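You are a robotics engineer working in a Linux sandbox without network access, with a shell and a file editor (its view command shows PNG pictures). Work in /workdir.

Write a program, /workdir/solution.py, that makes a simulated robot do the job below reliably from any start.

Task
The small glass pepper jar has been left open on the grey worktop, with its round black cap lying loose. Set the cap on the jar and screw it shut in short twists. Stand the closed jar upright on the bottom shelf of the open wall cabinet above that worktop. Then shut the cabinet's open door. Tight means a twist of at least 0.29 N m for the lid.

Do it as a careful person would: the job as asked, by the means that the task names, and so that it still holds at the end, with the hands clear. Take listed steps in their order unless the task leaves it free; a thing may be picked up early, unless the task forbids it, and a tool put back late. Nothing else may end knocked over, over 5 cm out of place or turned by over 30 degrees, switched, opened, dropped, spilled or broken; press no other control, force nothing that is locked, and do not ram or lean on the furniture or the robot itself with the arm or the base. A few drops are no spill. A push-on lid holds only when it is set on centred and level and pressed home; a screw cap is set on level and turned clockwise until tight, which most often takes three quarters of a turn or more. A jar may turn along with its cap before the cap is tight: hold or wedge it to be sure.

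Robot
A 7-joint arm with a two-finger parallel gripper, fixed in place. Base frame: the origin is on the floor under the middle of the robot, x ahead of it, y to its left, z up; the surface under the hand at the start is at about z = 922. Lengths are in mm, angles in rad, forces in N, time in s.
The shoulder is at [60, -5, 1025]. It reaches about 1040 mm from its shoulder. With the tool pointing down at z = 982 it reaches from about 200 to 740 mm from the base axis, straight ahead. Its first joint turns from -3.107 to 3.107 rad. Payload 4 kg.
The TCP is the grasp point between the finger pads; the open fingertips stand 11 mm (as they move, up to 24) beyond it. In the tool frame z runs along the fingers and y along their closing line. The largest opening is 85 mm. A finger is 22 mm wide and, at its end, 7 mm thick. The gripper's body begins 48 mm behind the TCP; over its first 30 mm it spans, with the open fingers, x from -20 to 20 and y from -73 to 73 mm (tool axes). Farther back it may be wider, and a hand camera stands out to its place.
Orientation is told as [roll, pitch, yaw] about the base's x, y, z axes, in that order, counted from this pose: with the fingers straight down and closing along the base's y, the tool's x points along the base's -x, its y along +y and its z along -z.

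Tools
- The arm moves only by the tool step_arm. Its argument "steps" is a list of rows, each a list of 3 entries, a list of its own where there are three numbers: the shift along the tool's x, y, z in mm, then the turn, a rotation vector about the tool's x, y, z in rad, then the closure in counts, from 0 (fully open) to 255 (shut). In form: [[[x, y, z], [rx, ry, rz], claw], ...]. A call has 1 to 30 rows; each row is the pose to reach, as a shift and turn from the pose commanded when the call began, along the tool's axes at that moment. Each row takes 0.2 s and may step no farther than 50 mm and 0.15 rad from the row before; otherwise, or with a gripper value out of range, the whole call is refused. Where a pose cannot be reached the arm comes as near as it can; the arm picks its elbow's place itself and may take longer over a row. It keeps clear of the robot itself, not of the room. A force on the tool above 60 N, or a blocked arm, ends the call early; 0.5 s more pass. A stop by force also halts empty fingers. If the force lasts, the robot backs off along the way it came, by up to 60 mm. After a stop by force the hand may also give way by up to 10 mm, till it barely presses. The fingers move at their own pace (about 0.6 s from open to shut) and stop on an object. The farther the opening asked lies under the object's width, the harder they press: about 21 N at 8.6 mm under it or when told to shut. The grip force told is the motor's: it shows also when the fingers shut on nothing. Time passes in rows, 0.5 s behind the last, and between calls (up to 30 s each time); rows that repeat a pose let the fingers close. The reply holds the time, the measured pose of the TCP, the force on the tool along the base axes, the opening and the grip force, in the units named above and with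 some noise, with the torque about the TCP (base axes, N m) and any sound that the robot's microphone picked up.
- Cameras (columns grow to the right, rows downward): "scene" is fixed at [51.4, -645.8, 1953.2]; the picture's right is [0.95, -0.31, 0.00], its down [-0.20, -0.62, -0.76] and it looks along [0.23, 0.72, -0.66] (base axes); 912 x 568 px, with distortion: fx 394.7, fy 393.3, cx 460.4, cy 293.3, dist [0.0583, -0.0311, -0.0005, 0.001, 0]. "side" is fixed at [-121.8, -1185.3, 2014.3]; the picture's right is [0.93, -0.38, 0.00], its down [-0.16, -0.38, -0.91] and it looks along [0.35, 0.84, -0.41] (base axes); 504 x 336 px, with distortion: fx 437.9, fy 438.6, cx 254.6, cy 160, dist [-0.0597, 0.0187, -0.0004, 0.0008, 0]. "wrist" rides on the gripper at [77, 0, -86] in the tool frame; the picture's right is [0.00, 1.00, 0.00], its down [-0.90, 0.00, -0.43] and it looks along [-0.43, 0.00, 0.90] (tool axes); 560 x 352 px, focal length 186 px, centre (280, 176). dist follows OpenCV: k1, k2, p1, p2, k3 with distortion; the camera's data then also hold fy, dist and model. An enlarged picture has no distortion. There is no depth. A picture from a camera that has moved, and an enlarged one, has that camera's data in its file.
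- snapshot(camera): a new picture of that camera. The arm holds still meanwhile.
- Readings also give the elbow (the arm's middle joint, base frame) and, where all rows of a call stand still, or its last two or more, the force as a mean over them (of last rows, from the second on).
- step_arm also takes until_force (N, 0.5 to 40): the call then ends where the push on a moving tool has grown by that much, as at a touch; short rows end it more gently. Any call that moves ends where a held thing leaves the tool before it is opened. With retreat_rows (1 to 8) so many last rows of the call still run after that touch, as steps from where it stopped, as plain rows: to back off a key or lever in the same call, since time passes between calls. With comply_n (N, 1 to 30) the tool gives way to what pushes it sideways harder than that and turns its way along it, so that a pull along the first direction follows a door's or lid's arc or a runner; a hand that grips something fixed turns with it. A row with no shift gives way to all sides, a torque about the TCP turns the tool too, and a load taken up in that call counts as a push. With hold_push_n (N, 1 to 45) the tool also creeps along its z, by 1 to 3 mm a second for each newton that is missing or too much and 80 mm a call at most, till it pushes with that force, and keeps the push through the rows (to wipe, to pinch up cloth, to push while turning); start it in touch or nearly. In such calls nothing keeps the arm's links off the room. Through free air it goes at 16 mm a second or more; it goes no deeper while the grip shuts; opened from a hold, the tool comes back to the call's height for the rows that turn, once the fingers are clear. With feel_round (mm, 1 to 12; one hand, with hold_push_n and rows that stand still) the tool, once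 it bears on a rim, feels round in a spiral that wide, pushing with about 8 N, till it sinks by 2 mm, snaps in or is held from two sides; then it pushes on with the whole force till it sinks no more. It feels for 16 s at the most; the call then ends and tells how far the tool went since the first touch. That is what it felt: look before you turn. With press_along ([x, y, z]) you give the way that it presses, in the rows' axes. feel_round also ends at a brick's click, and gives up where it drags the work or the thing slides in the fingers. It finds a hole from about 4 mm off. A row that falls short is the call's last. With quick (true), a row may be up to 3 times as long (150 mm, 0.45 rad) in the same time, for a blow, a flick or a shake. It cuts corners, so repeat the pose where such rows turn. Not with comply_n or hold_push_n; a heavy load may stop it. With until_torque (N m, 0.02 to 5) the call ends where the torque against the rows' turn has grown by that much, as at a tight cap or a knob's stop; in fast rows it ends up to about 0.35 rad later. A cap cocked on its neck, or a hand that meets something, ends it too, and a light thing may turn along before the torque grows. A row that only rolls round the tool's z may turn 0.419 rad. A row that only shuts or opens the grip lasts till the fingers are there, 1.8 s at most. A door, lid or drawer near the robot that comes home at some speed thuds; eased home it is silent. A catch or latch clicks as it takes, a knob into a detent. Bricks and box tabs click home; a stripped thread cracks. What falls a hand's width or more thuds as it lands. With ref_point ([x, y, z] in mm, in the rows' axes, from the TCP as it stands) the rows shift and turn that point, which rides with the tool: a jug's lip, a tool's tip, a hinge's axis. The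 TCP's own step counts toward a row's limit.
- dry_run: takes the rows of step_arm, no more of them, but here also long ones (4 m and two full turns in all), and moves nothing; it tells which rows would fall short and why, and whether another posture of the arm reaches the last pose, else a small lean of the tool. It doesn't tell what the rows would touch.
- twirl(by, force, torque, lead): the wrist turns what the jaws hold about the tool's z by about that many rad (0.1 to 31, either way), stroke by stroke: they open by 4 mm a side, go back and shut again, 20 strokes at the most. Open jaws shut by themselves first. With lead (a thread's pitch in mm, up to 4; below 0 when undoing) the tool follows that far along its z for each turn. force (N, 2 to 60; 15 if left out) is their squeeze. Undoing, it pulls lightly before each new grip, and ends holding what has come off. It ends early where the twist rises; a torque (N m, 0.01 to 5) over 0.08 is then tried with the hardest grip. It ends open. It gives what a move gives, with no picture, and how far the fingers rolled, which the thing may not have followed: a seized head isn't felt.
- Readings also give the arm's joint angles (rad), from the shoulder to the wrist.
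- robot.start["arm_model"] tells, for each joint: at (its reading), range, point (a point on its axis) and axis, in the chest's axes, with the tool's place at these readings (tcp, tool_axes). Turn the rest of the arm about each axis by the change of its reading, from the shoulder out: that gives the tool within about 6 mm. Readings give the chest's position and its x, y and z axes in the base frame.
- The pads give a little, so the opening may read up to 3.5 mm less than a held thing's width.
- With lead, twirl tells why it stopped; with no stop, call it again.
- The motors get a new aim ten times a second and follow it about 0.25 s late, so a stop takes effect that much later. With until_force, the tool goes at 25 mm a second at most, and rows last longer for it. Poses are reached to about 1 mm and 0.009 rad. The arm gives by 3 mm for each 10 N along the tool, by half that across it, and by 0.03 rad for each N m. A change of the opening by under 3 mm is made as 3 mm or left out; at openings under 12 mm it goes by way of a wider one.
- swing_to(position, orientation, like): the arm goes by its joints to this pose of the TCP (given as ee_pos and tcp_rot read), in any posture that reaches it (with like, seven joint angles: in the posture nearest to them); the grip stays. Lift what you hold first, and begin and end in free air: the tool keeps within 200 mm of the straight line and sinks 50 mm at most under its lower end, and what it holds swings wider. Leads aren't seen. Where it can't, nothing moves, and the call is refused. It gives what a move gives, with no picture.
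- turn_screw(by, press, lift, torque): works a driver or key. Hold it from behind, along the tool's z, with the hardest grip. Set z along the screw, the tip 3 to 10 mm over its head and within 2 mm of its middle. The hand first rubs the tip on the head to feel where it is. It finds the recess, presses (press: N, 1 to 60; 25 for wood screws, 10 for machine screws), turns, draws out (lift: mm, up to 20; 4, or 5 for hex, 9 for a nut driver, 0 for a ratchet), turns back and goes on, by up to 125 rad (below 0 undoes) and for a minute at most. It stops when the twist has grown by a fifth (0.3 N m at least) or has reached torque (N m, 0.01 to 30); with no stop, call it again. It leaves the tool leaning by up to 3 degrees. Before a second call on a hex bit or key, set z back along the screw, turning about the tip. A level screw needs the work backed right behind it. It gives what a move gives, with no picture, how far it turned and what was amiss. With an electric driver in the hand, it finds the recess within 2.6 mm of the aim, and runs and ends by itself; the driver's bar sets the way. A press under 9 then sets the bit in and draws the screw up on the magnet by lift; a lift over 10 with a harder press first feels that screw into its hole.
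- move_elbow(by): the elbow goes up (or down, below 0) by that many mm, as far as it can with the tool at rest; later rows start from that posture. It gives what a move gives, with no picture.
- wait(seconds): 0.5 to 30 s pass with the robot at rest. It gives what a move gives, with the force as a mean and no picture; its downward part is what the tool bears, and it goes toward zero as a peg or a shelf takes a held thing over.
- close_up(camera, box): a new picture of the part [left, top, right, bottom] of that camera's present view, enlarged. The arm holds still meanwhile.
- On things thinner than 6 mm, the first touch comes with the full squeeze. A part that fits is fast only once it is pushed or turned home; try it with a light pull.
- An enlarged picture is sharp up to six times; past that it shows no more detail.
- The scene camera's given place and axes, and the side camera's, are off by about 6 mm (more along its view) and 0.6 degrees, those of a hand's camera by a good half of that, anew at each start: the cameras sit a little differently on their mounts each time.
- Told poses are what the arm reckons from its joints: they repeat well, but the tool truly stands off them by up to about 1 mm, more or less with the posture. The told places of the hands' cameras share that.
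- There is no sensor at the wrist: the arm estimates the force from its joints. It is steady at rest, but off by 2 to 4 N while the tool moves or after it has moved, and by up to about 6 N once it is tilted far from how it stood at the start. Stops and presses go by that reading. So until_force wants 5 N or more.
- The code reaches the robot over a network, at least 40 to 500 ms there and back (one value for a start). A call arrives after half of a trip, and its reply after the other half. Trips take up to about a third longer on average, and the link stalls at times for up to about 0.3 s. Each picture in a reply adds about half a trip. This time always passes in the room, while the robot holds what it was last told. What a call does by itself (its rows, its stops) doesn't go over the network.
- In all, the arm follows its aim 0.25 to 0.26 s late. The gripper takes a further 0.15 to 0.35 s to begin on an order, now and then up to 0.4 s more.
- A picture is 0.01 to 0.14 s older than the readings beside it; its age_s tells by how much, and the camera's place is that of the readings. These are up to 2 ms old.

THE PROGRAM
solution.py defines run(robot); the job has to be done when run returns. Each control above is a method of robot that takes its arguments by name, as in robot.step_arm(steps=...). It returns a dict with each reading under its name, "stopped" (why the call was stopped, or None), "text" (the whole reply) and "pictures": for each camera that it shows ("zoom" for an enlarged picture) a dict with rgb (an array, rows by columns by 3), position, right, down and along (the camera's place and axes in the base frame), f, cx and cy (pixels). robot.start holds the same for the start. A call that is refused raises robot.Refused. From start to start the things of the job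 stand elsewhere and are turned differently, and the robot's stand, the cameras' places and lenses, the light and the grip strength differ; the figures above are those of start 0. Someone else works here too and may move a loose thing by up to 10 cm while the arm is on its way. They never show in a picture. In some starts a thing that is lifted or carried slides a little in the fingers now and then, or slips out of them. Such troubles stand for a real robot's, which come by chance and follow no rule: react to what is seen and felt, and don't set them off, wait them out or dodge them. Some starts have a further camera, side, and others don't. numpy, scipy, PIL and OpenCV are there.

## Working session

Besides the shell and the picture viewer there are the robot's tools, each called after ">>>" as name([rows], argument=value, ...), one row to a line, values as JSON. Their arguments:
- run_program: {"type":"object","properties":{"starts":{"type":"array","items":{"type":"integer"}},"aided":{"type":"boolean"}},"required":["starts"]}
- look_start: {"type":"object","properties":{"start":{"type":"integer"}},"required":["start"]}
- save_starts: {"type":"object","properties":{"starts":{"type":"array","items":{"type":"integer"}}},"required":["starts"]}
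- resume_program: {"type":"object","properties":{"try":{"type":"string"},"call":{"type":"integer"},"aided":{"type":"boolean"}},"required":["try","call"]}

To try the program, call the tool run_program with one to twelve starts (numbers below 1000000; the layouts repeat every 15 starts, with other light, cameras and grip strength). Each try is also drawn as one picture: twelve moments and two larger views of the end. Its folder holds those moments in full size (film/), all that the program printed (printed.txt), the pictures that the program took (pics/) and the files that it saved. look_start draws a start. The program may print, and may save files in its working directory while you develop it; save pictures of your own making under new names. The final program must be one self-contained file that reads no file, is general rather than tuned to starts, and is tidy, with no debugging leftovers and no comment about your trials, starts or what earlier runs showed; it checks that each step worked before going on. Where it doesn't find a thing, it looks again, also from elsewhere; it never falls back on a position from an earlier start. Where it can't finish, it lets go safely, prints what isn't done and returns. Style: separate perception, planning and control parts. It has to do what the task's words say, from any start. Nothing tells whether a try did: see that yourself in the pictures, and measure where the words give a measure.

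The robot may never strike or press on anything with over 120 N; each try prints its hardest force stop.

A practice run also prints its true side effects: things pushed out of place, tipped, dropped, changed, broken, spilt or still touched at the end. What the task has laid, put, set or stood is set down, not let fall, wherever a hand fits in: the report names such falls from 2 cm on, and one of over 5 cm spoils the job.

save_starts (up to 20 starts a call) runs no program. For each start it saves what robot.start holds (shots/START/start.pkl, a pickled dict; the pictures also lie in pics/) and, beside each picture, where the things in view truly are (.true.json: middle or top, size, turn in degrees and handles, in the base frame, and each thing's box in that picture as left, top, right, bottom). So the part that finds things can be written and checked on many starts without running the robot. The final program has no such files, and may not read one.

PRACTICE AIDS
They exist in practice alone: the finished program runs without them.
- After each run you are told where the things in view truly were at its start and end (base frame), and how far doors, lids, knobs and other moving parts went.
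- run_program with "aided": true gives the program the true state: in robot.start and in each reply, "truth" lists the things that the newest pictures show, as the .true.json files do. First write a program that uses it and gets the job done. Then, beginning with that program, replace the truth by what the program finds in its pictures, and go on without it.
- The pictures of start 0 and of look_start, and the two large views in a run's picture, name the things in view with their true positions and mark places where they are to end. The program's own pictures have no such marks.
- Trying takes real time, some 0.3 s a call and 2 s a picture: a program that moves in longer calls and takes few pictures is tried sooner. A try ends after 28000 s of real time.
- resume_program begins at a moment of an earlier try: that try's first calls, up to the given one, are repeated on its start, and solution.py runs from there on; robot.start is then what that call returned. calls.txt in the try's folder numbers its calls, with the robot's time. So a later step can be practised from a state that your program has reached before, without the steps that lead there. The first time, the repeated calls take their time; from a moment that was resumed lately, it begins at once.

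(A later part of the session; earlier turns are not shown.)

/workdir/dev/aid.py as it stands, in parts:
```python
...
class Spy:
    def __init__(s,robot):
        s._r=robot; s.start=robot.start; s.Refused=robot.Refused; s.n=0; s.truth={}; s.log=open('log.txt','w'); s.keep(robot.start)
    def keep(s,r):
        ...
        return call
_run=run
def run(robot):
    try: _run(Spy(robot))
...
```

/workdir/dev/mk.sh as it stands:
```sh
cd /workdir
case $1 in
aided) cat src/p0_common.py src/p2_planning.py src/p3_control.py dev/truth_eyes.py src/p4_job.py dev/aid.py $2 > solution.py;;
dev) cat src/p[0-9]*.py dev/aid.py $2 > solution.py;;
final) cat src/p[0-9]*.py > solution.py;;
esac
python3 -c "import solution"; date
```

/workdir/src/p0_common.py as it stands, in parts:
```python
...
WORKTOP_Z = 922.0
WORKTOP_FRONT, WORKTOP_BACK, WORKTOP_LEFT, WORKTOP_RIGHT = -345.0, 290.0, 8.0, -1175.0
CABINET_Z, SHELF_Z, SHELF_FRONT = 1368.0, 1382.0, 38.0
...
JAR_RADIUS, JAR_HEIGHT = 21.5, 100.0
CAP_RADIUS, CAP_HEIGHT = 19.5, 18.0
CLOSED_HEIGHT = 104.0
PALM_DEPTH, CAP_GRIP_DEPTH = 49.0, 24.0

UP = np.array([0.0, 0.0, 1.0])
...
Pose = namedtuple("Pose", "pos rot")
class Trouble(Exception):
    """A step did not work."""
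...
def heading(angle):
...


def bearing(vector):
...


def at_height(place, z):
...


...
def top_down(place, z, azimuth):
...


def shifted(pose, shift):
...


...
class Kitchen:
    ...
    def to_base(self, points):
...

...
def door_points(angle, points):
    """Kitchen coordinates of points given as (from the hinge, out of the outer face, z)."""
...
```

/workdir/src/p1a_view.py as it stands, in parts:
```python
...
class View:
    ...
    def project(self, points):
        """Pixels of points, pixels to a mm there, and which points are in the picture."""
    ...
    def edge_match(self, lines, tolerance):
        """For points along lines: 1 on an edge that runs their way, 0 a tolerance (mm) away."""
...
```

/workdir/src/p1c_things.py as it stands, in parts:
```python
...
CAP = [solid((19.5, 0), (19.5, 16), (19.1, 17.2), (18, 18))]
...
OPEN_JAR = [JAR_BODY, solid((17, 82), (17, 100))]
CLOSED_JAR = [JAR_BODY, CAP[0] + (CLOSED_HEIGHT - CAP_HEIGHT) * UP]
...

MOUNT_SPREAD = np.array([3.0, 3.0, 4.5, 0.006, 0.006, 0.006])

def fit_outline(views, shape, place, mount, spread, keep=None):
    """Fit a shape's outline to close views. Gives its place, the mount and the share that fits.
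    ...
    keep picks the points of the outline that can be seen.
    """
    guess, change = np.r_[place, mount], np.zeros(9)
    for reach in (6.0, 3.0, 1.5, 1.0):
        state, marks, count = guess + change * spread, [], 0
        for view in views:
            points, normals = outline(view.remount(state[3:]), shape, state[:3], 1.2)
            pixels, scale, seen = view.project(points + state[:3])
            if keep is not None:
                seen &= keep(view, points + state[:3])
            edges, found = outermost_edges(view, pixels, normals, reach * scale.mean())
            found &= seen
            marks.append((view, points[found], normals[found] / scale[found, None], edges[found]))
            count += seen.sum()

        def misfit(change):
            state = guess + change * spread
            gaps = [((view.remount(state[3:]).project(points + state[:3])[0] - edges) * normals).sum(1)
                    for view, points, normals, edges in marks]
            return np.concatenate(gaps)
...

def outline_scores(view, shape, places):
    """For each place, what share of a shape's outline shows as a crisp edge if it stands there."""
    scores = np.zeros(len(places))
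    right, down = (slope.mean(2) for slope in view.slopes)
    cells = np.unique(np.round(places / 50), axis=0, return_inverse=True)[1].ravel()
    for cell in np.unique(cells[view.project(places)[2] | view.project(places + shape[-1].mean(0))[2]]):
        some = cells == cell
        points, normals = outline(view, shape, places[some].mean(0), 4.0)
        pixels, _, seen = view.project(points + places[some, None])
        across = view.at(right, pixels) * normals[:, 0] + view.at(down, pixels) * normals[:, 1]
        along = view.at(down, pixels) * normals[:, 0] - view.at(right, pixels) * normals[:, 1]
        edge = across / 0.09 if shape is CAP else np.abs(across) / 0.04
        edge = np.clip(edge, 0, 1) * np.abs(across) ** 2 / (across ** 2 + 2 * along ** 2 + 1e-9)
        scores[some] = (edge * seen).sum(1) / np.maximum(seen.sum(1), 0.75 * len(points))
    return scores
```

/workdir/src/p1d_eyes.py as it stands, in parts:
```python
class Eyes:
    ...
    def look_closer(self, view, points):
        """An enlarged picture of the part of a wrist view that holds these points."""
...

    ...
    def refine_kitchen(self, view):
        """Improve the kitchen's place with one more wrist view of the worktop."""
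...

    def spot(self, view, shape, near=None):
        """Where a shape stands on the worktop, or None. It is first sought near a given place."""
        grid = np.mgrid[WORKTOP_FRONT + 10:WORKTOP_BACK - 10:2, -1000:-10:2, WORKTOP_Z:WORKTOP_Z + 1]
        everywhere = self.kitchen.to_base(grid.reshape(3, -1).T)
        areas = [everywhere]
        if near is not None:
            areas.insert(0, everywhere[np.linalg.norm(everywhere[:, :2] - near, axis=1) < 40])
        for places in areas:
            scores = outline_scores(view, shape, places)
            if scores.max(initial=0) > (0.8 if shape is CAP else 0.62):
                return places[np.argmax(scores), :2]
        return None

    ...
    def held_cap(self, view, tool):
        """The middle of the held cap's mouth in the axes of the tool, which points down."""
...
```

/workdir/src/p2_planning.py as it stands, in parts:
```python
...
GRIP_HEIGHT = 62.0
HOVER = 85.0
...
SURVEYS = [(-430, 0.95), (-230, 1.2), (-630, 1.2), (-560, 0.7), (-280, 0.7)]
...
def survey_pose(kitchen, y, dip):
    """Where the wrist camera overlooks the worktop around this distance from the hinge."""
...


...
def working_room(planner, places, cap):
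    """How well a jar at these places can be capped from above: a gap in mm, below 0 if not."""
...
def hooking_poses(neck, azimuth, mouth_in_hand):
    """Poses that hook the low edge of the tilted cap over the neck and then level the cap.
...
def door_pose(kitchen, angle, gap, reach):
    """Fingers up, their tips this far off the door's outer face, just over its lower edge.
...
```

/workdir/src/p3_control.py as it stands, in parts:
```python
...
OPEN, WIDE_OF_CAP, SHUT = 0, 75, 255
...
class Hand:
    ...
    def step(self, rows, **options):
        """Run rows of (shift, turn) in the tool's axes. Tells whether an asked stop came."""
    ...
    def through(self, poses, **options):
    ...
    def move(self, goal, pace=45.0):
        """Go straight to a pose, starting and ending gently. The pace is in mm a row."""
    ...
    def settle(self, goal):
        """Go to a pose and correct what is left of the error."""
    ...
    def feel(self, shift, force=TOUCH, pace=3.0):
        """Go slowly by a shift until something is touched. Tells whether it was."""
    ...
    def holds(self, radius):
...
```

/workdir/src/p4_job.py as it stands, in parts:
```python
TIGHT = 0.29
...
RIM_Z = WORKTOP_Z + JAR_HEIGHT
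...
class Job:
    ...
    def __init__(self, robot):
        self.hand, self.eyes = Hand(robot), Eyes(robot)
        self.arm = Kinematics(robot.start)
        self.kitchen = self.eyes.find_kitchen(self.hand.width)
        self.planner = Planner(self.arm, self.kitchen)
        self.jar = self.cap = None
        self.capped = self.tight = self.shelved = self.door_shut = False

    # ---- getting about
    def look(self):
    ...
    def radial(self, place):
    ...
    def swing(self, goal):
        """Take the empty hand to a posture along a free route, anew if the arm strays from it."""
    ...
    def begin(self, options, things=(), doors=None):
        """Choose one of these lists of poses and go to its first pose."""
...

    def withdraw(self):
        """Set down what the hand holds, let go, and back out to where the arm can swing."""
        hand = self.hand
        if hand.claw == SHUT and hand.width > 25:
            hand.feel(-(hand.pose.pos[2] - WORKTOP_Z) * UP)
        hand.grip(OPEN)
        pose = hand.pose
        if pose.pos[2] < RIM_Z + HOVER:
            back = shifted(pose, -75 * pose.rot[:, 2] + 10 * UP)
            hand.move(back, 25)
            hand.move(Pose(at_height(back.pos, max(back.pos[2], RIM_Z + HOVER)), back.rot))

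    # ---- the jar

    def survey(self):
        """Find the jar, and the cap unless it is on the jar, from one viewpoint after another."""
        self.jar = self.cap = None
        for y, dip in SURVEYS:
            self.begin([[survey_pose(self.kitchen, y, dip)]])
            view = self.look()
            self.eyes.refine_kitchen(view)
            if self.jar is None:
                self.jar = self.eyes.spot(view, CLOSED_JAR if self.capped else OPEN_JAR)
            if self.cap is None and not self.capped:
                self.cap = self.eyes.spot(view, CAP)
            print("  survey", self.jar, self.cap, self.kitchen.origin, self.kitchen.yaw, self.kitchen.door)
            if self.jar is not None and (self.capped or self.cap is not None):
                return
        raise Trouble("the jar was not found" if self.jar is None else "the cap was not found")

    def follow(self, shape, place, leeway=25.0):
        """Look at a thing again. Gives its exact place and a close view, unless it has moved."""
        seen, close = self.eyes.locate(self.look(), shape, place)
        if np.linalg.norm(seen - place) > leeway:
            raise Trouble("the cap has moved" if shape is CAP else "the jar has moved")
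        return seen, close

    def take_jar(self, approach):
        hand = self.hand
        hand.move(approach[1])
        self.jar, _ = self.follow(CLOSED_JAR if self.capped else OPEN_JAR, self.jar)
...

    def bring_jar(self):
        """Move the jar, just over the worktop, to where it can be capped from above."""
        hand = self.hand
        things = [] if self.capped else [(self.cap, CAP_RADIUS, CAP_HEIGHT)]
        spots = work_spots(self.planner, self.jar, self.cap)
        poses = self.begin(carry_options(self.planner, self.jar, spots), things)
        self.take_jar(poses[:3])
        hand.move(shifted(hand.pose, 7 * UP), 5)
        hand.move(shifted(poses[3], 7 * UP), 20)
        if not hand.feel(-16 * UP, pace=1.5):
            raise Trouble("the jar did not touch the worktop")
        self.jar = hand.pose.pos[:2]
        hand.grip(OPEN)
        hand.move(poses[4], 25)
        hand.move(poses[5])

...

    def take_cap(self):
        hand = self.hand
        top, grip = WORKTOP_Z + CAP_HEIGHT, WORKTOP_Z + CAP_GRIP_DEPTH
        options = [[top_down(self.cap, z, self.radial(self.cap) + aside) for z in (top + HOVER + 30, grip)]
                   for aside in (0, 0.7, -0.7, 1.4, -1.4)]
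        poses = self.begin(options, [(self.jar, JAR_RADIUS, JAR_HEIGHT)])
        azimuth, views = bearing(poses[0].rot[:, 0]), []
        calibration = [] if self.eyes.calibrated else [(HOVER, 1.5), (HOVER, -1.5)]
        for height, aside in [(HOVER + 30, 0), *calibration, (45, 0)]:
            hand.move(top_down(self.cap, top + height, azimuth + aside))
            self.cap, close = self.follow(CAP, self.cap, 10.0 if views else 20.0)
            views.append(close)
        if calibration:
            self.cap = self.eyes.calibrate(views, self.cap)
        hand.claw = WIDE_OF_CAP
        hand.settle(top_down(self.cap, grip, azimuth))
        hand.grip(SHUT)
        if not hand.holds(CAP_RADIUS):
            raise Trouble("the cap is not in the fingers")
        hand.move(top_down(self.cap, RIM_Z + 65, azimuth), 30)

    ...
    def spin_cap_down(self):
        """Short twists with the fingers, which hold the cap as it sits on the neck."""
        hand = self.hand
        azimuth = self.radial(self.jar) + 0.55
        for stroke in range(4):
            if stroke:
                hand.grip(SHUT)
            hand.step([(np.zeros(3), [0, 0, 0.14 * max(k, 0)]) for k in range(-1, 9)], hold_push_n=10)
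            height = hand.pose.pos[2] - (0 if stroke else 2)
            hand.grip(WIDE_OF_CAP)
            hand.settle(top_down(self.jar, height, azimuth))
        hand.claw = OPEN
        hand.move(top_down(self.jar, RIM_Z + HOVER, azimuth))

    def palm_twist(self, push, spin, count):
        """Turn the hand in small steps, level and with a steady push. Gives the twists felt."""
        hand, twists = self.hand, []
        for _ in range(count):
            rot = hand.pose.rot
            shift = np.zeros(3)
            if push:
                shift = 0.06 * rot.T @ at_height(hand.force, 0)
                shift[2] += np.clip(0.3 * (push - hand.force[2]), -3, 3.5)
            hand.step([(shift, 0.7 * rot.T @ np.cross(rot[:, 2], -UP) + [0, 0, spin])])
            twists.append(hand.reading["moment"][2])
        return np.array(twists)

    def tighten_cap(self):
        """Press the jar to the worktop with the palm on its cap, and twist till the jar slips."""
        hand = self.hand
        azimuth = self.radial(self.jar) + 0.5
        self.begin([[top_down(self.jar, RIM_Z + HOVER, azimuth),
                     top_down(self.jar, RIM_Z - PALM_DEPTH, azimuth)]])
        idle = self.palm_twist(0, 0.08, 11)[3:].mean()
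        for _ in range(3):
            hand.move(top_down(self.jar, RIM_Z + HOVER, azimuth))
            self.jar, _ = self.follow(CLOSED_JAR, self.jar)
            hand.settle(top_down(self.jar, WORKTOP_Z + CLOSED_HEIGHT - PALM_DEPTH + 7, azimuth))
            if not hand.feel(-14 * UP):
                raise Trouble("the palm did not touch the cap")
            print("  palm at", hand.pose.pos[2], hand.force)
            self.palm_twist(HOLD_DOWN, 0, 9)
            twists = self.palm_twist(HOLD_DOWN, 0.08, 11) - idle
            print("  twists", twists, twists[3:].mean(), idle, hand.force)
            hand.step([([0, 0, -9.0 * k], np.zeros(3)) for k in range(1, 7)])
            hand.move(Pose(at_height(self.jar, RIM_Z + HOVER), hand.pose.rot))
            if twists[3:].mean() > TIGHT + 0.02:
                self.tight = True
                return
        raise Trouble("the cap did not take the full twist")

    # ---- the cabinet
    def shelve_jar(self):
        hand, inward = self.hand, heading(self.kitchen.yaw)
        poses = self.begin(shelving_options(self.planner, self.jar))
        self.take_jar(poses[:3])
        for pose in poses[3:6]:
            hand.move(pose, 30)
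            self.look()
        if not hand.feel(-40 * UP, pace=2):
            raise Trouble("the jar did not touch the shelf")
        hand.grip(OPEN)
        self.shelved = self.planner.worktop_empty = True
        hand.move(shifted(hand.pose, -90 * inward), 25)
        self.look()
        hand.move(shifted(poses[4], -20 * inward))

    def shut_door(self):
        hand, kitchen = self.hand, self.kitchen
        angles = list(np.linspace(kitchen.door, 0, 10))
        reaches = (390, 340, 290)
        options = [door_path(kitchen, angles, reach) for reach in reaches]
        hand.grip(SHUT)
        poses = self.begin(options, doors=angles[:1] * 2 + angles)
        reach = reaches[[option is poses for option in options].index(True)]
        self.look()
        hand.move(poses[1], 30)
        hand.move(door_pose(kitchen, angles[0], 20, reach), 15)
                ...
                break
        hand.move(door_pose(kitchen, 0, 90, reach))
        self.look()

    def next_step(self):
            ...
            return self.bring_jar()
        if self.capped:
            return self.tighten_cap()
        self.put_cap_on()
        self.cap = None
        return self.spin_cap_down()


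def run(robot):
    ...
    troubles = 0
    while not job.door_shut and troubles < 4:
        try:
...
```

View /workdir/work/m.png

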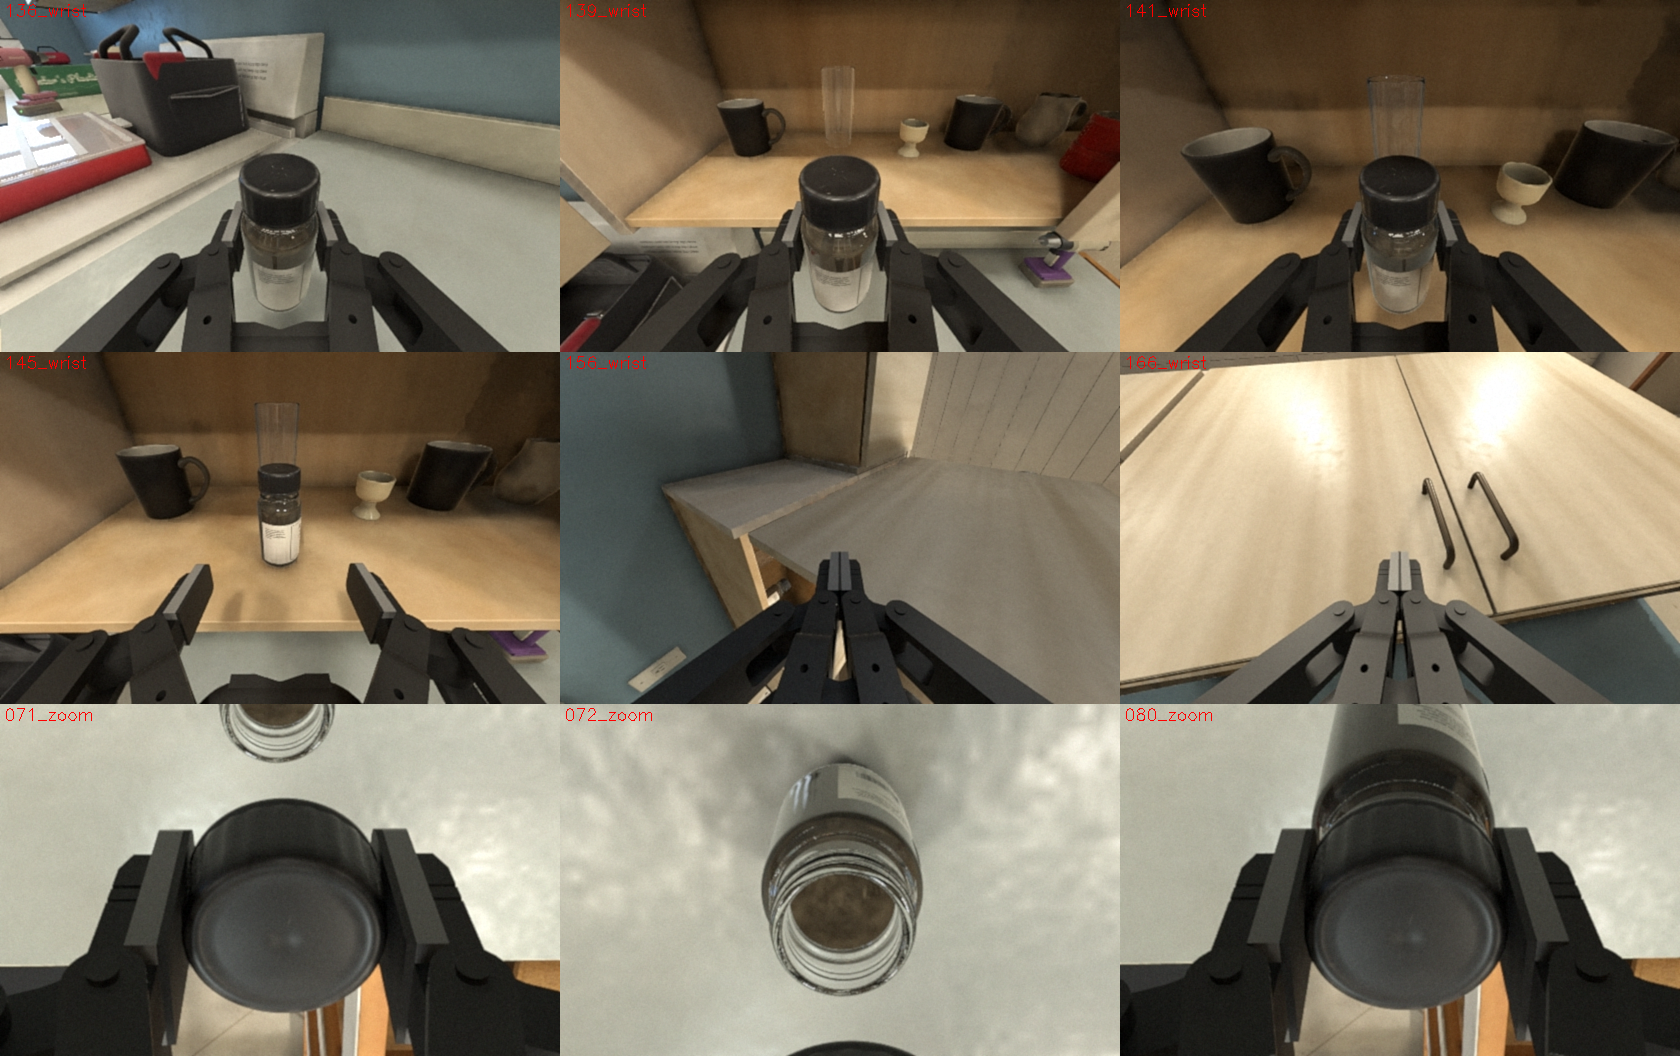

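```bash
cd /workdir && python3 - <<'E'
s=open('src/p1c_things.py').read()
s=s.replace("MOUNT_SPREAD = np.array([3.0, 3.0, 4.5,","MOUNT_SPREAD = np.array([3.0, 3.0, 6.0,")
s=s.replace("edge = across / 0.09 if shape is CAP else","edge = across / 0.09 if len(shape) == 1 else")
s=s.replace("def outline_scores(view, shape, places):","def outline_scores(view, shape, places, keep=None):")
s=s.replace('''        pixels, _, seen = view.project(points + places[some, None])
''','''        if keep is not None:
            points, normals = points[keep(points)], normals[keep(points)]
        pixels, _, seen = view.project(points + places[some, None])
''')
s=s.replace("seen &= keep(view, points + state[:3])","seen &= keep(points)")
open('src/p1c_things.py','w').write(s)

s=open('src/p1d_eyes.py').read()
s=s[:s.index("    def spot(self")]+'''    def spot(self, view, shape, near=None, jar=None):
        """Where a shape stands on the worktop, or None.

        It is first sought near a given place, and never where the jar hides the worktop.
        """
        grid = np.mgrid[WORKTOP_FRONT + 10:WORKTOP_BACK - 10:2, -1000:-10:2, WORKTOP_Z:WORKTOP_Z + 1]
        places = self.kitchen.to_base(grid.reshape(3, -1).T)
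        if jar is not None:
            places = places[~behind_jar(view, places + CAP_HEIGHT / 2 * UP, jar)]
        areas = [places]
        if near is not None:
            areas.insert(0, places[np.linalg.norm(places[:, :2] - near, axis=1) < 40])
        for places in areas:
            scores = outline_scores(view, shape, places)
            print("    spot", len(shape), scores.max(initial=0).round(2))
            if scores.max(initial=0) > (0.75 if shape is CAP else 0.62):
                return places[np.argmax(scores), :2]
        return None

    def locate_jar(self, view, shape, near):
        """The exact place of the jar on the worktop."""
        place = self.spot(view, shape, near)
        if place is None:
            raise Trouble("the jar is not in sight")
        place = at_height(place, WORKTOP_Z)
        close = self.look_closer(view, np.vstack(shape) + place)
        steep = (view.position - place)[2] > np.linalg.norm((view.position - place)[:2])
        spread = np.r_[20, 20, 0 if steep else 2, 0, 0, 0 if self.calibrated else 6, 0, 0, 0]
        place, _, share = fit_outline([close], shape, place, self.mount, spread)
        print("  jar", place, round(share, 2))
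        if share < 0.3:
            raise Trouble("the jar's outline does not fit")
        return place[:2]

    def locate_cap(self, view, near, jar, earlier):
        """The exact place of the cap on the worktop.

        The close view is added to the earlier ones; together they tell how the camera sits.
        """
        place = self.spot(view, CAP, near, jar)
        if place is None:
            raise Trouble("the cap is not in sight")
        place = at_height(place, WORKTOP_Z)
        earlier.append(self.look_closer(view, CAP[0] + place))
        if self.calibrated:
            place, _, share = fit_outline(earlier[-1:], CAP, place, self.mount, np.r_[20, 20, np.zeros(7)])
        else:
            place, mount, share = fit_outline(earlier, CAP, place, self.mount, np.r_[20, 20, 0, MOUNT_SPREAD])
            if share > 0.8:
                self.mount, self.calibrated = mount, len(earlier) == 4
        print("  cap", place, self.mount[:3], np.degrees(self.mount[3:]), round(share, 2))
        if share <= 0.8:
            raise Trouble("the cap has moved")
        return place[:2]

    def cap_on_jar(self, view, jar):
        """The height of the cap's mouth if the cap is on top of the jar, or None."""
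        grid = np.mgrid[-8:9, -8:9, CLOSED_HEIGHT - CAP_HEIGHT:JAR_HEIGHT + 3:2].reshape(3, -1).T
        places = at_height(jar, WORKTOP_Z) + grid
        scores = outline_scores(view, CAP, places)
        print("    on jar", scores.max().round(2))
        return places[np.argmax(scores), 2] if scores.max() > 0.75 else None

    def held(self, view, shape, place, tool):
        """Where a held shape is, in the tool's axes. It is sought around the given place."""
        def between_fingers(points):
            return np.abs(points @ tool.rot[:, 1]) < 15

        close = self.look_closer(view, np.vstack(shape) + place)
        close.opening = None
        places = place + np.mgrid[-14:14.1:0.5, 0:1, -14:14.1:0.5].reshape(3, -1).T @ tool.rot.T
        scores = outline_scores(close, shape, places, between_fingers)
        best = np.argmax(scores - 0.005 * np.linalg.norm(places - place, axis=1))
        place, _, share = fit_outline([close], shape, places[best], self.mount,
                                      np.r_[2, 2, 2, np.zeros(6)], between_fingers)
        print("  held", tool.rot.T @ (place - tool.pos), scores[best].round(2), round(share, 2))
        return tool.rot.T @ (place - tool.pos)

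    def jar_on_shelf(self, view, place):
        """Whether the closed jar stands upright on the shelf near this place."""
        places = at_height(place, SHELF_Z) + np.mgrid[-20:21:2, -20:21:2, -6:7:2].reshape(3, -1).T
        print("  on shelf", outline_scores(view, CLOSED_JAR, places).max())
        return outline_scores(view, CLOSED_JAR, places).max() > 0.5

    def door_is_shut(self, view):
        """Whether the door's handle is seen where a shut door has it."""
        handle = door_points(0, np.linspace((517, 32, 1450), (517, 32, 1530), 20))
        match, seen = view.edge_match(self.kitchen.to_base(handle), 25)
        print("  handle", (match * seen).mean())
        return (match * seen).mean() > 0.4
'''
open('src/p1d_eyes.py','w').write(s)
s=open('src/p1c_things.py').read()
s+='''

def behind_jar(view, points, jar):
    """Which points are hidden by the jar, or lie in it."""
    heights = np.linspace(0, CLOSED_HEIGHT, 9) + WORKTOP_Z
    share = (heights[:, None] - view.position[2]) / (points[:, 2] - view.position[2])
    passing = view.position[:2] + share[..., None] * (points[:, :2] - view.position[:2])
    return (np.linalg.norm(passing - jar, axis=-1) < JAR_RADIUS).any(0)
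'''
open('src/p1c_things.py','w').write(s)

s=open('src/p4_job.py').read()
i=s.index("    def withdraw"); j=s.index("    def bring_jar")
s=s[:i]+'''    def withdraw(self):
        """Set down what the hand holds, let go, and back out to where the arm can swing."""
        hand = self.hand
        if hand.claw == SHUT and hand.width > 25:
            hand.feel(-(hand.pose.pos[2] - WORKTOP_Z - 22) * UP)
        hand.grip(OPEN)
        pose = hand.pose
        if pose.pos[2] < RIM_Z + HOVER:
            back = shifted(pose, -75 * pose.rot[:, 2] + 10 * UP)
            hand.move(back, 25)
            hand.move(Pose(at_height(back.pos, max(back.pos[2], RIM_Z + HOVER)), back.rot))

    # ---- the jar

    @property
    def jar_shape(self):
        return CLOSED_JAR if self.capped else OPEN_JAR

    def survey(self):
        """Find the jar and the cap, from one viewpoint after another."""
        jar = cap = None
        for y, dip in SURVEYS:
            self.begin([[survey_pose(self.kitchen, y, dip)]])
            view = self.look()
            self.eyes.refine_kitchen(view)
            seen = self.eyes.spot(view, self.jar_shape)
            jar = jar if seen is None else seen
            if cap is None and not self.screwed:
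                cap = self.eyes.spot(view, CAP, jar=jar)
                self.capped = cap is None and seen is not None and bool(self.eyes.cap_on_jar(view, jar))
            print("  survey", jar, cap, self.kitchen.origin, self.kitchen.yaw, self.kitchen.door)
            if jar is not None and (self.capped or cap is not None):
                self.jar, self.cap = jar, cap
                return
        raise Trouble("the jar was not found" if jar is None else "the cap was not found")

    def follow_jar(self, leeway=25.0):
        """Look at the jar again for its exact place."""
        before, self.jar = self.jar, self.eyes.locate_jar(self.look(), self.jar_shape, self.jar)
        if np.linalg.norm(self.jar - before) > leeway:
            raise Trouble("the jar has moved")

    def take_jar(self, approach):
        hand = self.hand
        hand.move(approach[1])
        self.follow_jar()
        hand.move(Pose(at_height(self.jar, approach[2].pos[2]), approach[2].rot), 20)
        hand.grip(SHUT)
        if not hand.holds(JAR_RADIUS):
            raise Trouble("the jar is not in the fingers")

'''+s[j:]
i=s.index("    def take_cap"); j=s.index("    def palm_twist")
s=s[:i]+'''    def held_cap(self, view):
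        tool = self.hand.pose
        return self.eyes.held(view, CAP, tool.pos + tool.rot @ CAP_IN_HAND, tool)

    def take_cap(self):
        hand = self.hand
        top, grip = WORKTOP_Z + CAP_HEIGHT, WORKTOP_Z + CAP_IN_HAND[2]
        options = [[top_down(self.cap, z, self.radial(self.cap) + aside) for z in (top + HOVER + 30, grip)]
                   for aside in (0, 0.7, -0.7, 1.4, -1.4)]
        poses = self.begin(options, [(self.jar, JAR_RADIUS, JAR_HEIGHT)])
        azimuth, views = bearing(poses[0].rot[:, 0]), []
        calibration = [] if self.eyes.calibrated else [(HOVER, 1.5), (HOVER, -1.5)]
        for height, aside in [(HOVER + 30, 0), *calibration, (45, 0)]:
            hand.move(top_down(self.cap, top + height, azimuth + aside))
            before, self.cap = self.cap, self.eyes.locate_cap(self.look(), self.cap, self.jar, views)
            if np.linalg.norm(self.cap - before) > 20:
                raise Trouble("the cap has moved")
        hand.claw = WIDE_OF_CAP
        hand.settle(top_down(self.cap, grip, azimuth))
        hand.grip(SHUT)
        if not hand.holds(CAP_RADIUS):
            raise Trouble("the cap is not in the fingers")

    def set_cap_on(self):
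        """Carry the cap over the neck, see how it has slid in the fingers, and hook it on."""
        hand = self.hand
        as_taken = self.held_cap(self.look())
        hand.move(Pose(at_height(self.cap, RIM_Z + 65), hand.pose.rot), 30)
        for _ in range(4):
            azimuth = self.radial(self.jar) + 0.5
            hand.move(top_down(self.jar - 10 * heading(azimuth)[:2], RIM_Z + HOVER, azimuth), 30)
            view = self.look()
            mouth = CAP_IN_HAND + (self.held_cap(view) - as_taken) * [1, 0, 1]
            before, self.jar = self.jar, self.eyes.locate_jar(view, OPEN_JAR, self.jar)
            if np.linalg.norm(self.jar - before) > 15:
                if working_room(self.planner, self.jar[None], self.cap)[0] < -15:
                    raise Trouble("the jar has moved")
                continue
            poses = hooking_poses(self.jar, azimuth, mouth)
            hand.settle(poses[0])
            touched = hand.through(poses[1:], until_force=10) or hand.feel(-20 * UP, pace=2)
            print("  hook", touched, hand.pose.pos[2], mouth)
            if hand.pose.pos[2] - mouth[2] < RIM_Z - 7:
                self.capped = True
                return
            hand.move(shifted(hand.pose, 25 * UP), 10)
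        raise Trouble("the cap does not sit on the neck")

    def put_cap_on(self):
        """Take the cap and set it on the neck. If that fails, it is brought back over its place."""
        hand = self.hand
        self.take_cap()
        try:
            self.set_cap_on()
        except Trouble:
            if hand.holds(CAP_RADIUS) and hand.pose.pos[2] > RIM_Z:
                for place in (hand.pose.pos, self.cap):
                    hand.move(Pose(at_height(place, RIM_Z + HOVER), hand.pose.rot), 25)
            raise
        self.cap = None

    def spin_cap_down(self):
        """Short twists with the fingers, with a light push, till the jar turns along."""
        hand = self.hand
        azimuth, height = self.radial(self.jar) + 0.55, WORKTOP_Z + CLOSED_HEIGHT + 7
        if hand.claw != SHUT:
            self.begin([[top_down(self.jar, z, azimuth) for z in (RIM_Z + HOVER, height)]])
            self.follow_jar()
        for _ in range(4):
            if hand.claw != SHUT:
                hand.claw = WIDE_OF_CAP
                hand.settle(top_down(self.jar, height, azimuth))
                hand.grip(SHUT)
                if not hand.holds(CAP_RADIUS):
                    raise Trouble("the cap is not in the fingers")
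            hand.step([(np.zeros(3), [0, 0, 0.14 * max(k, 0)]) for k in range(-1, 9)], hold_push_n=10)
            hand.grip(WIDE_OF_CAP)
        hand.claw, self.screwed = OPEN, True
        hand.move(top_down(self.jar, RIM_Z + HOVER, azimuth))

'''+s[j:]
s=s.replace("self.capped = self.tight =","self.capped = self.screwed = self.tight =")
s=s.replace('''        for _ in range(3):
            hand.move(top_down(self.jar, RIM_Z + HOVER, azimuth))
            self.jar, _ = self.follow(CLOSED_JAR, self.jar)
''','''        for stroke in range(4):
            hand.move(top_down(self.jar, RIM_Z + HOVER, azimuth))
            self.follow_jar()
''')
s=s.replace('''            if twists[3:].mean() > TIGHT + 0.02:
                self.tight = True
                return
        raise Trouble("the cap did not take the full twist")
''','''            self.twist = max(self.twist, np.convolve(twists, np.ones(5) / 5, "valid").max())
            if stroke and self.twist > TIGHT + 0.03:
                break
        self.tight = True
''')
s=s.replace("        self.jar = self.cap = None\n        self.capped","        self.jar = self.cap = None\n        self.twist = 0.0\n        self.capped")
s=s.replace('''        for pose in poses[3:6]:
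            hand.move(pose, 30)
            self.look()
''','''        base = hand.pose.rot.T @ (-GRIP_HEIGHT * UP)
        for pose in poses[3:6]:
            hand.move(pose, 30)
            self.eyes.held(self.look(), CLOSED_JAR, hand.pose.pos + hand.pose.rot @ base, hand.pose)
''')
s=s.replace('''        hand.move(shifted(hand.pose, -90 * inward), 25)
        self.look()
''','''        hand.move(shifted(hand.pose, -90 * inward), 25)
        self.eyes.jar_on_shelf(self.look(), poses[-1].pos)
''')
s=s.replace('''index(True)]
        self.look()
''','''index(True)]
''')
s=s.replace('''        hand.move(door_pose(kitchen, 0, 90, reach))
        self.look()
''','''        hand.move(door_pose(kitchen, 0, 90, reach))
        self.eyes.door_is_shut(self.look())
''')
s=s.replace('''        if self.capped:
            return self.tighten_cap()
        self.put_cap_on()
        self.cap = None
''','''        if self.screwed:
            return self.tighten_cap()
        if not self.capped:
            self.put_cap_on()
''')
s=s.replace("troubles < 4","troubles < 6")
open('src/p4_job.py','w').write(s)
s=open('src/p0_common.py').read()
s=s.replace("PALM_DEPTH, CAP_GRIP_DEPTH = 49.0, 24.0\n","PALM_DEPTH = 49.0\nCAP_IN_HAND = np.array([0.0, 0.0, 24.0])\n")
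open('src/p0_common.py','w').write(s)
s=open('dev/aid.py').read()
s=s.replace("_run=run\n","""_print=print
def print(*a,**k):
    _print(*a,**k)
    if 'file' not in k and _LOG: _print('#',*a,file=_LOG[0],flush=True)
_LOG=[]
_run=run
""").replace("s.log=open('log.txt','w');","s.log=open('log.txt','w'); _LOG[:]=[s.log];")
s=s.replace("    _print(*a,**k)\n    if 'file'","    if 'file' in k or not str(a[0]).startswith('  '): _print(*a,**k)\n    if 'file'")
open('dev/aid.py','w').write(s)
E
bash dev/mk.sh dev
```

```text
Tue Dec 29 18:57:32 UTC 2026
```

>>> run_program(starts=[106,107,109,110,111,112,113,114], aided=true)

```text
start 106: the program ran to its end; ended at 325 s after 222 calls; force stops 0; side effects: none; picture: runs/030_start106/film.png
truly, at the start (base frame, mm): spice jar middle [709.0, -438.0, 972.0], turned -138.0 degrees; near wall cabinet left door middle [498.0, 187.0, 1748.0], turned to 90.0 degrees (shut 0.0, open 100.0); lid middle [600.0, -150.0, 931.0], turned 0.0 degrees; range oven dial middle [400.0, 293.0, 852.0], turned to 0.0 degrees (shut 0.0, open 260.0); near base cabinet drawer middle [662.0, -98.0, 772.0], slid to 0.0 (shut 0.0, open 360.0)
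truly, at the end (base frame, mm): spice jar middle [876.0, -86.0, 1432.0], turned 27.0 degrees; near wall cabinet left door middle [784.0, -81.0, 1748.0], turned to -0.0 degrees (shut 0.0, open 100.0); lid middle [876.0, -86.0, 1477.0], turned -84.0 degrees; egg cup middle [978.0, -231.0, 1413.0], turned -69.0 degrees; mug middle [1018.0, -379.0, 1429.0], turned -91.0 degrees; tall glass middle [1034.0, -88.0, 1457.0], turned -110.0 degrees
truly, parts that move: near wall cabinet left door turns from 0 (shut) to 100 (open) degrees: 90 at the start, -0 to 90 on the way, -0 at the end; range oven dial turns from 0 (shut) to 260 (open) degrees: 0 at the start, 0 to 0 on the way, 0 at the end; near base cabinet drawer slides from 0 (shut) to 360 (open) mm: 0 at the start, 0 to 0 on the way, 0 at the end; impact driver chuck turns from 0 (shut) to 360 (open) degrees: 0 at the start, 0 to 0 on the way, 0 at the end; impact driver trigger slides from 0 (shut) to 7 (open) mm: -0 at the start, -0 to -0 on the way, -0 at the end; screw organiser lid turns from 0 (shut) to 100 (open) degrees: -0 at the start, -0 to -0 on the way, -0 at the end

start 107: the program ran to its end; ended at 478 s after 263 calls; force stops 0; side effects: spice jar tipped; picture: runs/030_start107/film.png
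truly, at the start (base frame, mm): spice jar middle [693.0, -249.0, 972.0], turned -29.0 degrees; near wall cabinet left door middle [398.0, 287.0, 1748.0], turned to 90.0 degrees (shut 0.0, open 100.0); lid middle [500.0, -50.0, 931.0], turned 0.0 degrees; near base cabinet drawer middle [562.0, 2.0, 772.0], slid to 0.0 (shut 0.0, open 360.0)
truly, at the end (base frame, mm): spice jar middle [475.0, -209.0, 944.0], turned 34.0 degrees; near wall cabinet left door middle [398.0, 287.0, 1748.0], turned to 90.0 degrees (shut 0.0, open 100.0); lid middle [450.0, -172.0, 944.0], turned -146.0 degrees
truly, parts that move: near wall cabinet left door turns from 0 (shut) to 100 (open) degrees: 90 at the start, 90 to 90 on the way, 90 at the end; near base cabinet drawer slides from 0 (shut) to 360 (open) mm: 0 at the start, 0 to 0 on the way, 0 at the end; impact driver chuck turns from 0 (shut) to 360 (open) degrees: 0 at the start, 0 to 0 on the way, 0 at the end
Trouble: stopped in row 4: the held thing left the tool; the commanded pose is now the measured one
Trouble: the jar is not in sight
Trouble: the jar is not in sight
Trouble: the jar is not in sight
Trouble: the jar is not in sight
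Trouble: the jar is not in sight

start 109: the program ran to its end; ended at 385 s after 240 calls; force stops 0; side effects: none; picture: runs/030_start109/film.png
truly, at the start (base frame, mm): spice jar middle [571.0, -468.0, 972.0], turned 43.0 degrees; near wall cabinet left door middle [591.0, -43.0, 1748.0], turned to 90.0 degrees (shut 0.0, open 100.0); lid middle [424.0, -354.0, 931.0], turned -45.0 degrees; range oven dial middle [596.0, 101.0, 852.0], turned to 0.0 degrees (shut 0.0, open 260.0)
truly, at the end (base frame, mm): spice jar middle [657.0, -513.0, 1432.0], turned 169.0 degrees; near wall cabinet left door middle [603.0, -434.0, 1748.0], turned to -0.0 degrees (shut 0.0, open 100.0); lid middle [657.0, -513.0, 1477.0], turned -144.0 degrees; egg cup middle [634.0, -678.0, 1413.0], turned -114.0 degrees; mug middle [558.0, -811.0, 1429.0], turned -136.0 degrees; tall glass middle [775.0, -617.0, 1457.0], turned -155.0 degrees
truly, parts that move: near wall cabinet left door turns from 0 (shut) to 100 (open) degrees: 90 at the start, -0 to 90 on the way, -0 at the end; range oven dial turns from 0 (shut) to 260 (open) degrees: 0 at the start, 0 to 0 on the way, 0 at the end; near base cabinet drawer slides from 0 (shut) to 360 (open) mm: 0 at the start, 0 to 0 on the way, 0 at the end; screw organiser lid turns from 0 (shut) to 100 (open) degrees: -0 at the start, -0 to -0 on the way, -0 at the end
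Trouble: stopped in row 1: the held thing left the tool; the commanded pose is now the measured one

start 110: the program ran to its end; ended at 317 s after 166 calls; force stops 0; side effects: none; picture: runs/030_start110/film.png
truly, at the start (base frame, mm): spice jar middle [717.0, -228.0, 972.0], turned 119.0 degrees; near wall cabinet left door middle [448.0, 237.0, 1748.0], turned to 90.0 degrees (shut 0.0, open 100.0); lid middle [550.0, -100.0, 931.0], turned 0.0 degrees; near base cabinet drawer middle [612.0, -48.0, 772.0], slid to 0.0 (shut 0.0, open 360.0)
truly, at the end (base frame, mm): spice jar middle [830.0, -50.0, 1432.0], turned 6.0 degrees; near wall cabinet left door middle [734.0, -31.0, 1748.0], turned to -0.0 degrees (shut 0.0, open 100.0); lid middle [830.0, -50.0, 1477.0], turned 12.0 degrees; egg cup middle [928.0, -181.0, 1413.0], turned -69.0 degrees; mug middle [968.0, -329.0, 1429.0], turned -91.0 degrees; tall glass middle [984.0, -38.0, 1457.0], turned -110.0 degrees
truly, parts that move: near wall cabinet left door turns from 0 (shut) to 100 (open) degrees: 90 at the start, -0 to 90 on the way, -0 at the end; near base cabinet drawer slides from 0 (shut) to 360 (open) mm: 0 at the start, 0 to 0 on the way, 0 at the end

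start 111: the program ran to its end; ended at 336 s after 187 calls; force stops 0; side effects: none; picture: runs/030_start111/film.png
truly, at the start (base frame, mm): spice jar middle [800.0, -206.0, 972.0], turned -114.0 degrees; near wall cabinet left door middle [498.0, 187.0, 1748.0], turned to 90.0 degrees (shut 0.0, open 100.0); lid middle [600.0, -150.0, 931.0], turned 0.0 degrees; near base cabinet drawer middle [662.0, -98.0, 772.0], slid to 0.0 (shut 0.0, open 360.0)
truly, at the end (base frame, mm): spice jar middle [879.0, -93.0, 1432.0], turned 134.0 degrees; near wall cabinet left door middle [784.0, -81.0, 1748.0], turned to -0.0 degrees (shut 0.0, open 100.0); lid middle [879.0, -93.0, 1477.0], turned 19.0 degrees; egg cup middle [978.0, -231.0, 1413.0], turned -69.0 degrees; mug middle [1018.0, -379.0, 1429.0], turned -91.0 degrees; tall glass middle [1034.0, -88.0, 1457.0], turned -110.0 degrees
truly, parts that move: near wall cabinet left door turns from 0 (shut) to 100 (open) degrees: 90 at the start, 0 to 94.5 on the way, -0 at the end; near base cabinet drawer slides from 0 (shut) to 360 (open) mm: 0 at the start, 0 to 0 on the way, 0 at the end; range oven dial turns from 0 (shut) to 260 (open) degrees: 0 at the start, 0 to 0 on the way, 0 at the end; screw organiser lid turns from 0 (shut) to 100 (open) degrees: -0 at the start, -0 to -0 on the way, -0 at the end; range front right knob turns from 180 (shut) to 0 (open) degrees: 180 at the start, 180 to 180 on the way, 180 at the end
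Trouble: stopped in row 4: the held thing left the tool; the commanded pose is now the measured one

start 112: the program ran to its end; ended at 373 s after 221 calls; force stops 0; side effects: none; picture: runs/030_start112/film.png
truly, at the start (base frame, mm): spice jar middle [578.0, -199.0, 972.0], turned 141.0 degrees; near wall cabinet left door middle [448.0, 237.0, 1748.0], turned to 90.0 degrees (shut 0.0, open 100.0); lid middle [550.0, -100.0, 931.0], turned 0.0 degrees; near base cabinet drawer middle [612.0, -48.0, 772.0], slid to 0.0 (shut 0.0, open 360.0)
truly, at the end (base frame, mm): spice jar middle [832.0, -42.0, 1432.0], turned -67.0 degrees; near wall cabinet left door middle [734.0, -31.0, 1748.0], turned to -0.0 degrees (shut 0.0, open 100.0); lid middle [832.0, -42.0, 1477.0], turned -90.0 degrees; egg cup middle [928.0, -181.0, 1413.0], turned -69.0 degrees; mug middle [968.0, -329.0, 1429.0], turned -91.0 degrees; tall glass middle [984.0, -38.0, 1457.0], turned -110.0 degrees
truly, parts that move: near wall cabinet left door turns from 0 (shut) to 100 (open) degrees: 90 at the start, -0 to 90 on the way, -0 at the end; near base cabinet drawer slides from 0 (shut) to 360 (open) mm: 0 at the start, 0 to 0 on the way, 0 at the end; impact driver chuck turns from 0 (shut) to 360 (open) degrees: 0 at the start, 0 to 0 on the way, 0 at the end

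start 113: the program ran to its end; ended at 291 s after 168 calls; force stops 0; side effects: none; picture: runs/030_start113/film.png
truly, at the start (base frame, mm): spice jar middle [689.0, -47.0, 972.0], turned -90.0 degrees; near wall cabinet left door middle [448.0, 337.0, 1748.0], turned to 90.0 degrees (shut 0.0, open 100.0); lid middle [550.0, 0.0, 931.0], turned 0.0 degrees; near base cabinet drawer middle [612.0, 52.0, 772.0], slid to 0.0 (shut 0.0, open 360.0)
truly, at the end (base frame, mm): spice jar middle [830.0, 51.0, 1432.0], turned 139.0 degrees; near wall cabinet left door middle [734.0, 69.0, 1748.0], turned to -0.0 degrees (shut 0.0, open 100.0); lid middle [830.0, 51.0, 1477.0], turned -2.0 degrees; egg cup middle [928.0, -81.0, 1413.0], turned -69.0 degrees; mug middle [968.0, -229.0, 1429.0], turned -91.0 degrees; tall glass middle [984.0, 62.0, 1457.0], turned -110.0 degrees
truly, parts that move: near wall cabinet left door turns from 0 (shut) to 100 (open) degrees: 90 at the start, -0 to 90 on the way, -0 at the end; near base cabinet drawer slides from 0 (shut) to 360 (open) mm: 0 at the start, 0 to 0 on the way, 0 at the end; impact driver chuck turns from 0 (shut) to 360 (open) degrees: 0 at the start, 0 to 0 on the way, 0 at the end; impact driver trigger slides from 0 (shut) to 7 (open) mm: -0 at the start, -0 to -0 on the way, -0 at the end; screw organiser lid turns from 0 (shut) to 100 (open) degrees: -0 at the start, -0 to -0 on the way, -0 at the end

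start 114: the program ran to its end; ended at 288 s after 166 calls; force stops 0; side effects: none; picture: runs/030_start114/film.png
truly, at the start (base frame, mm): spice jar middle [787.0, -158.0, 972.0], turned -120.0 degrees; near wall cabinet left door middle [448.0, 237.0, 1748.0], turned to 90.0 degrees (shut 0.0, open 100.0); lid middle [550.0, -100.0, 931.0], turned 0.0 degrees; near base cabinet drawer middle [612.0, -48.0, 772.0], slid to 0.0 (shut 0.0, open 360.0)
truly, at the end (base frame, mm): spice jar middle [826.0, -49.0, 1432.0], turned 110.0 degrees; near wall cabinet left door middle [734.0, -31.0, 1748.0], turned to -0.0 degrees (shut 0.0, open 100.0); lid middle [826.0, -49.0, 1477.0], turned 2.0 degrees; egg cup middle [928.0, -181.0, 1413.0], turned -69.0 degrees; mug middle [968.0, -329.0, 1429.0], turned -91.0 degrees; tall glass middle [984.0, -38.0, 1457.0], turned -110.0 degrees
truly, parts that move: near wall cabinet left door turns from 0 (shut) to 100 (open) degrees: 90 at the start, -0 to 90 on the way, -0 at the end; near base cabinet drawer slides from 0 (shut) to 360 (open) mm: 0 at the start, 0 to 0 on the way, 0 at the end
```

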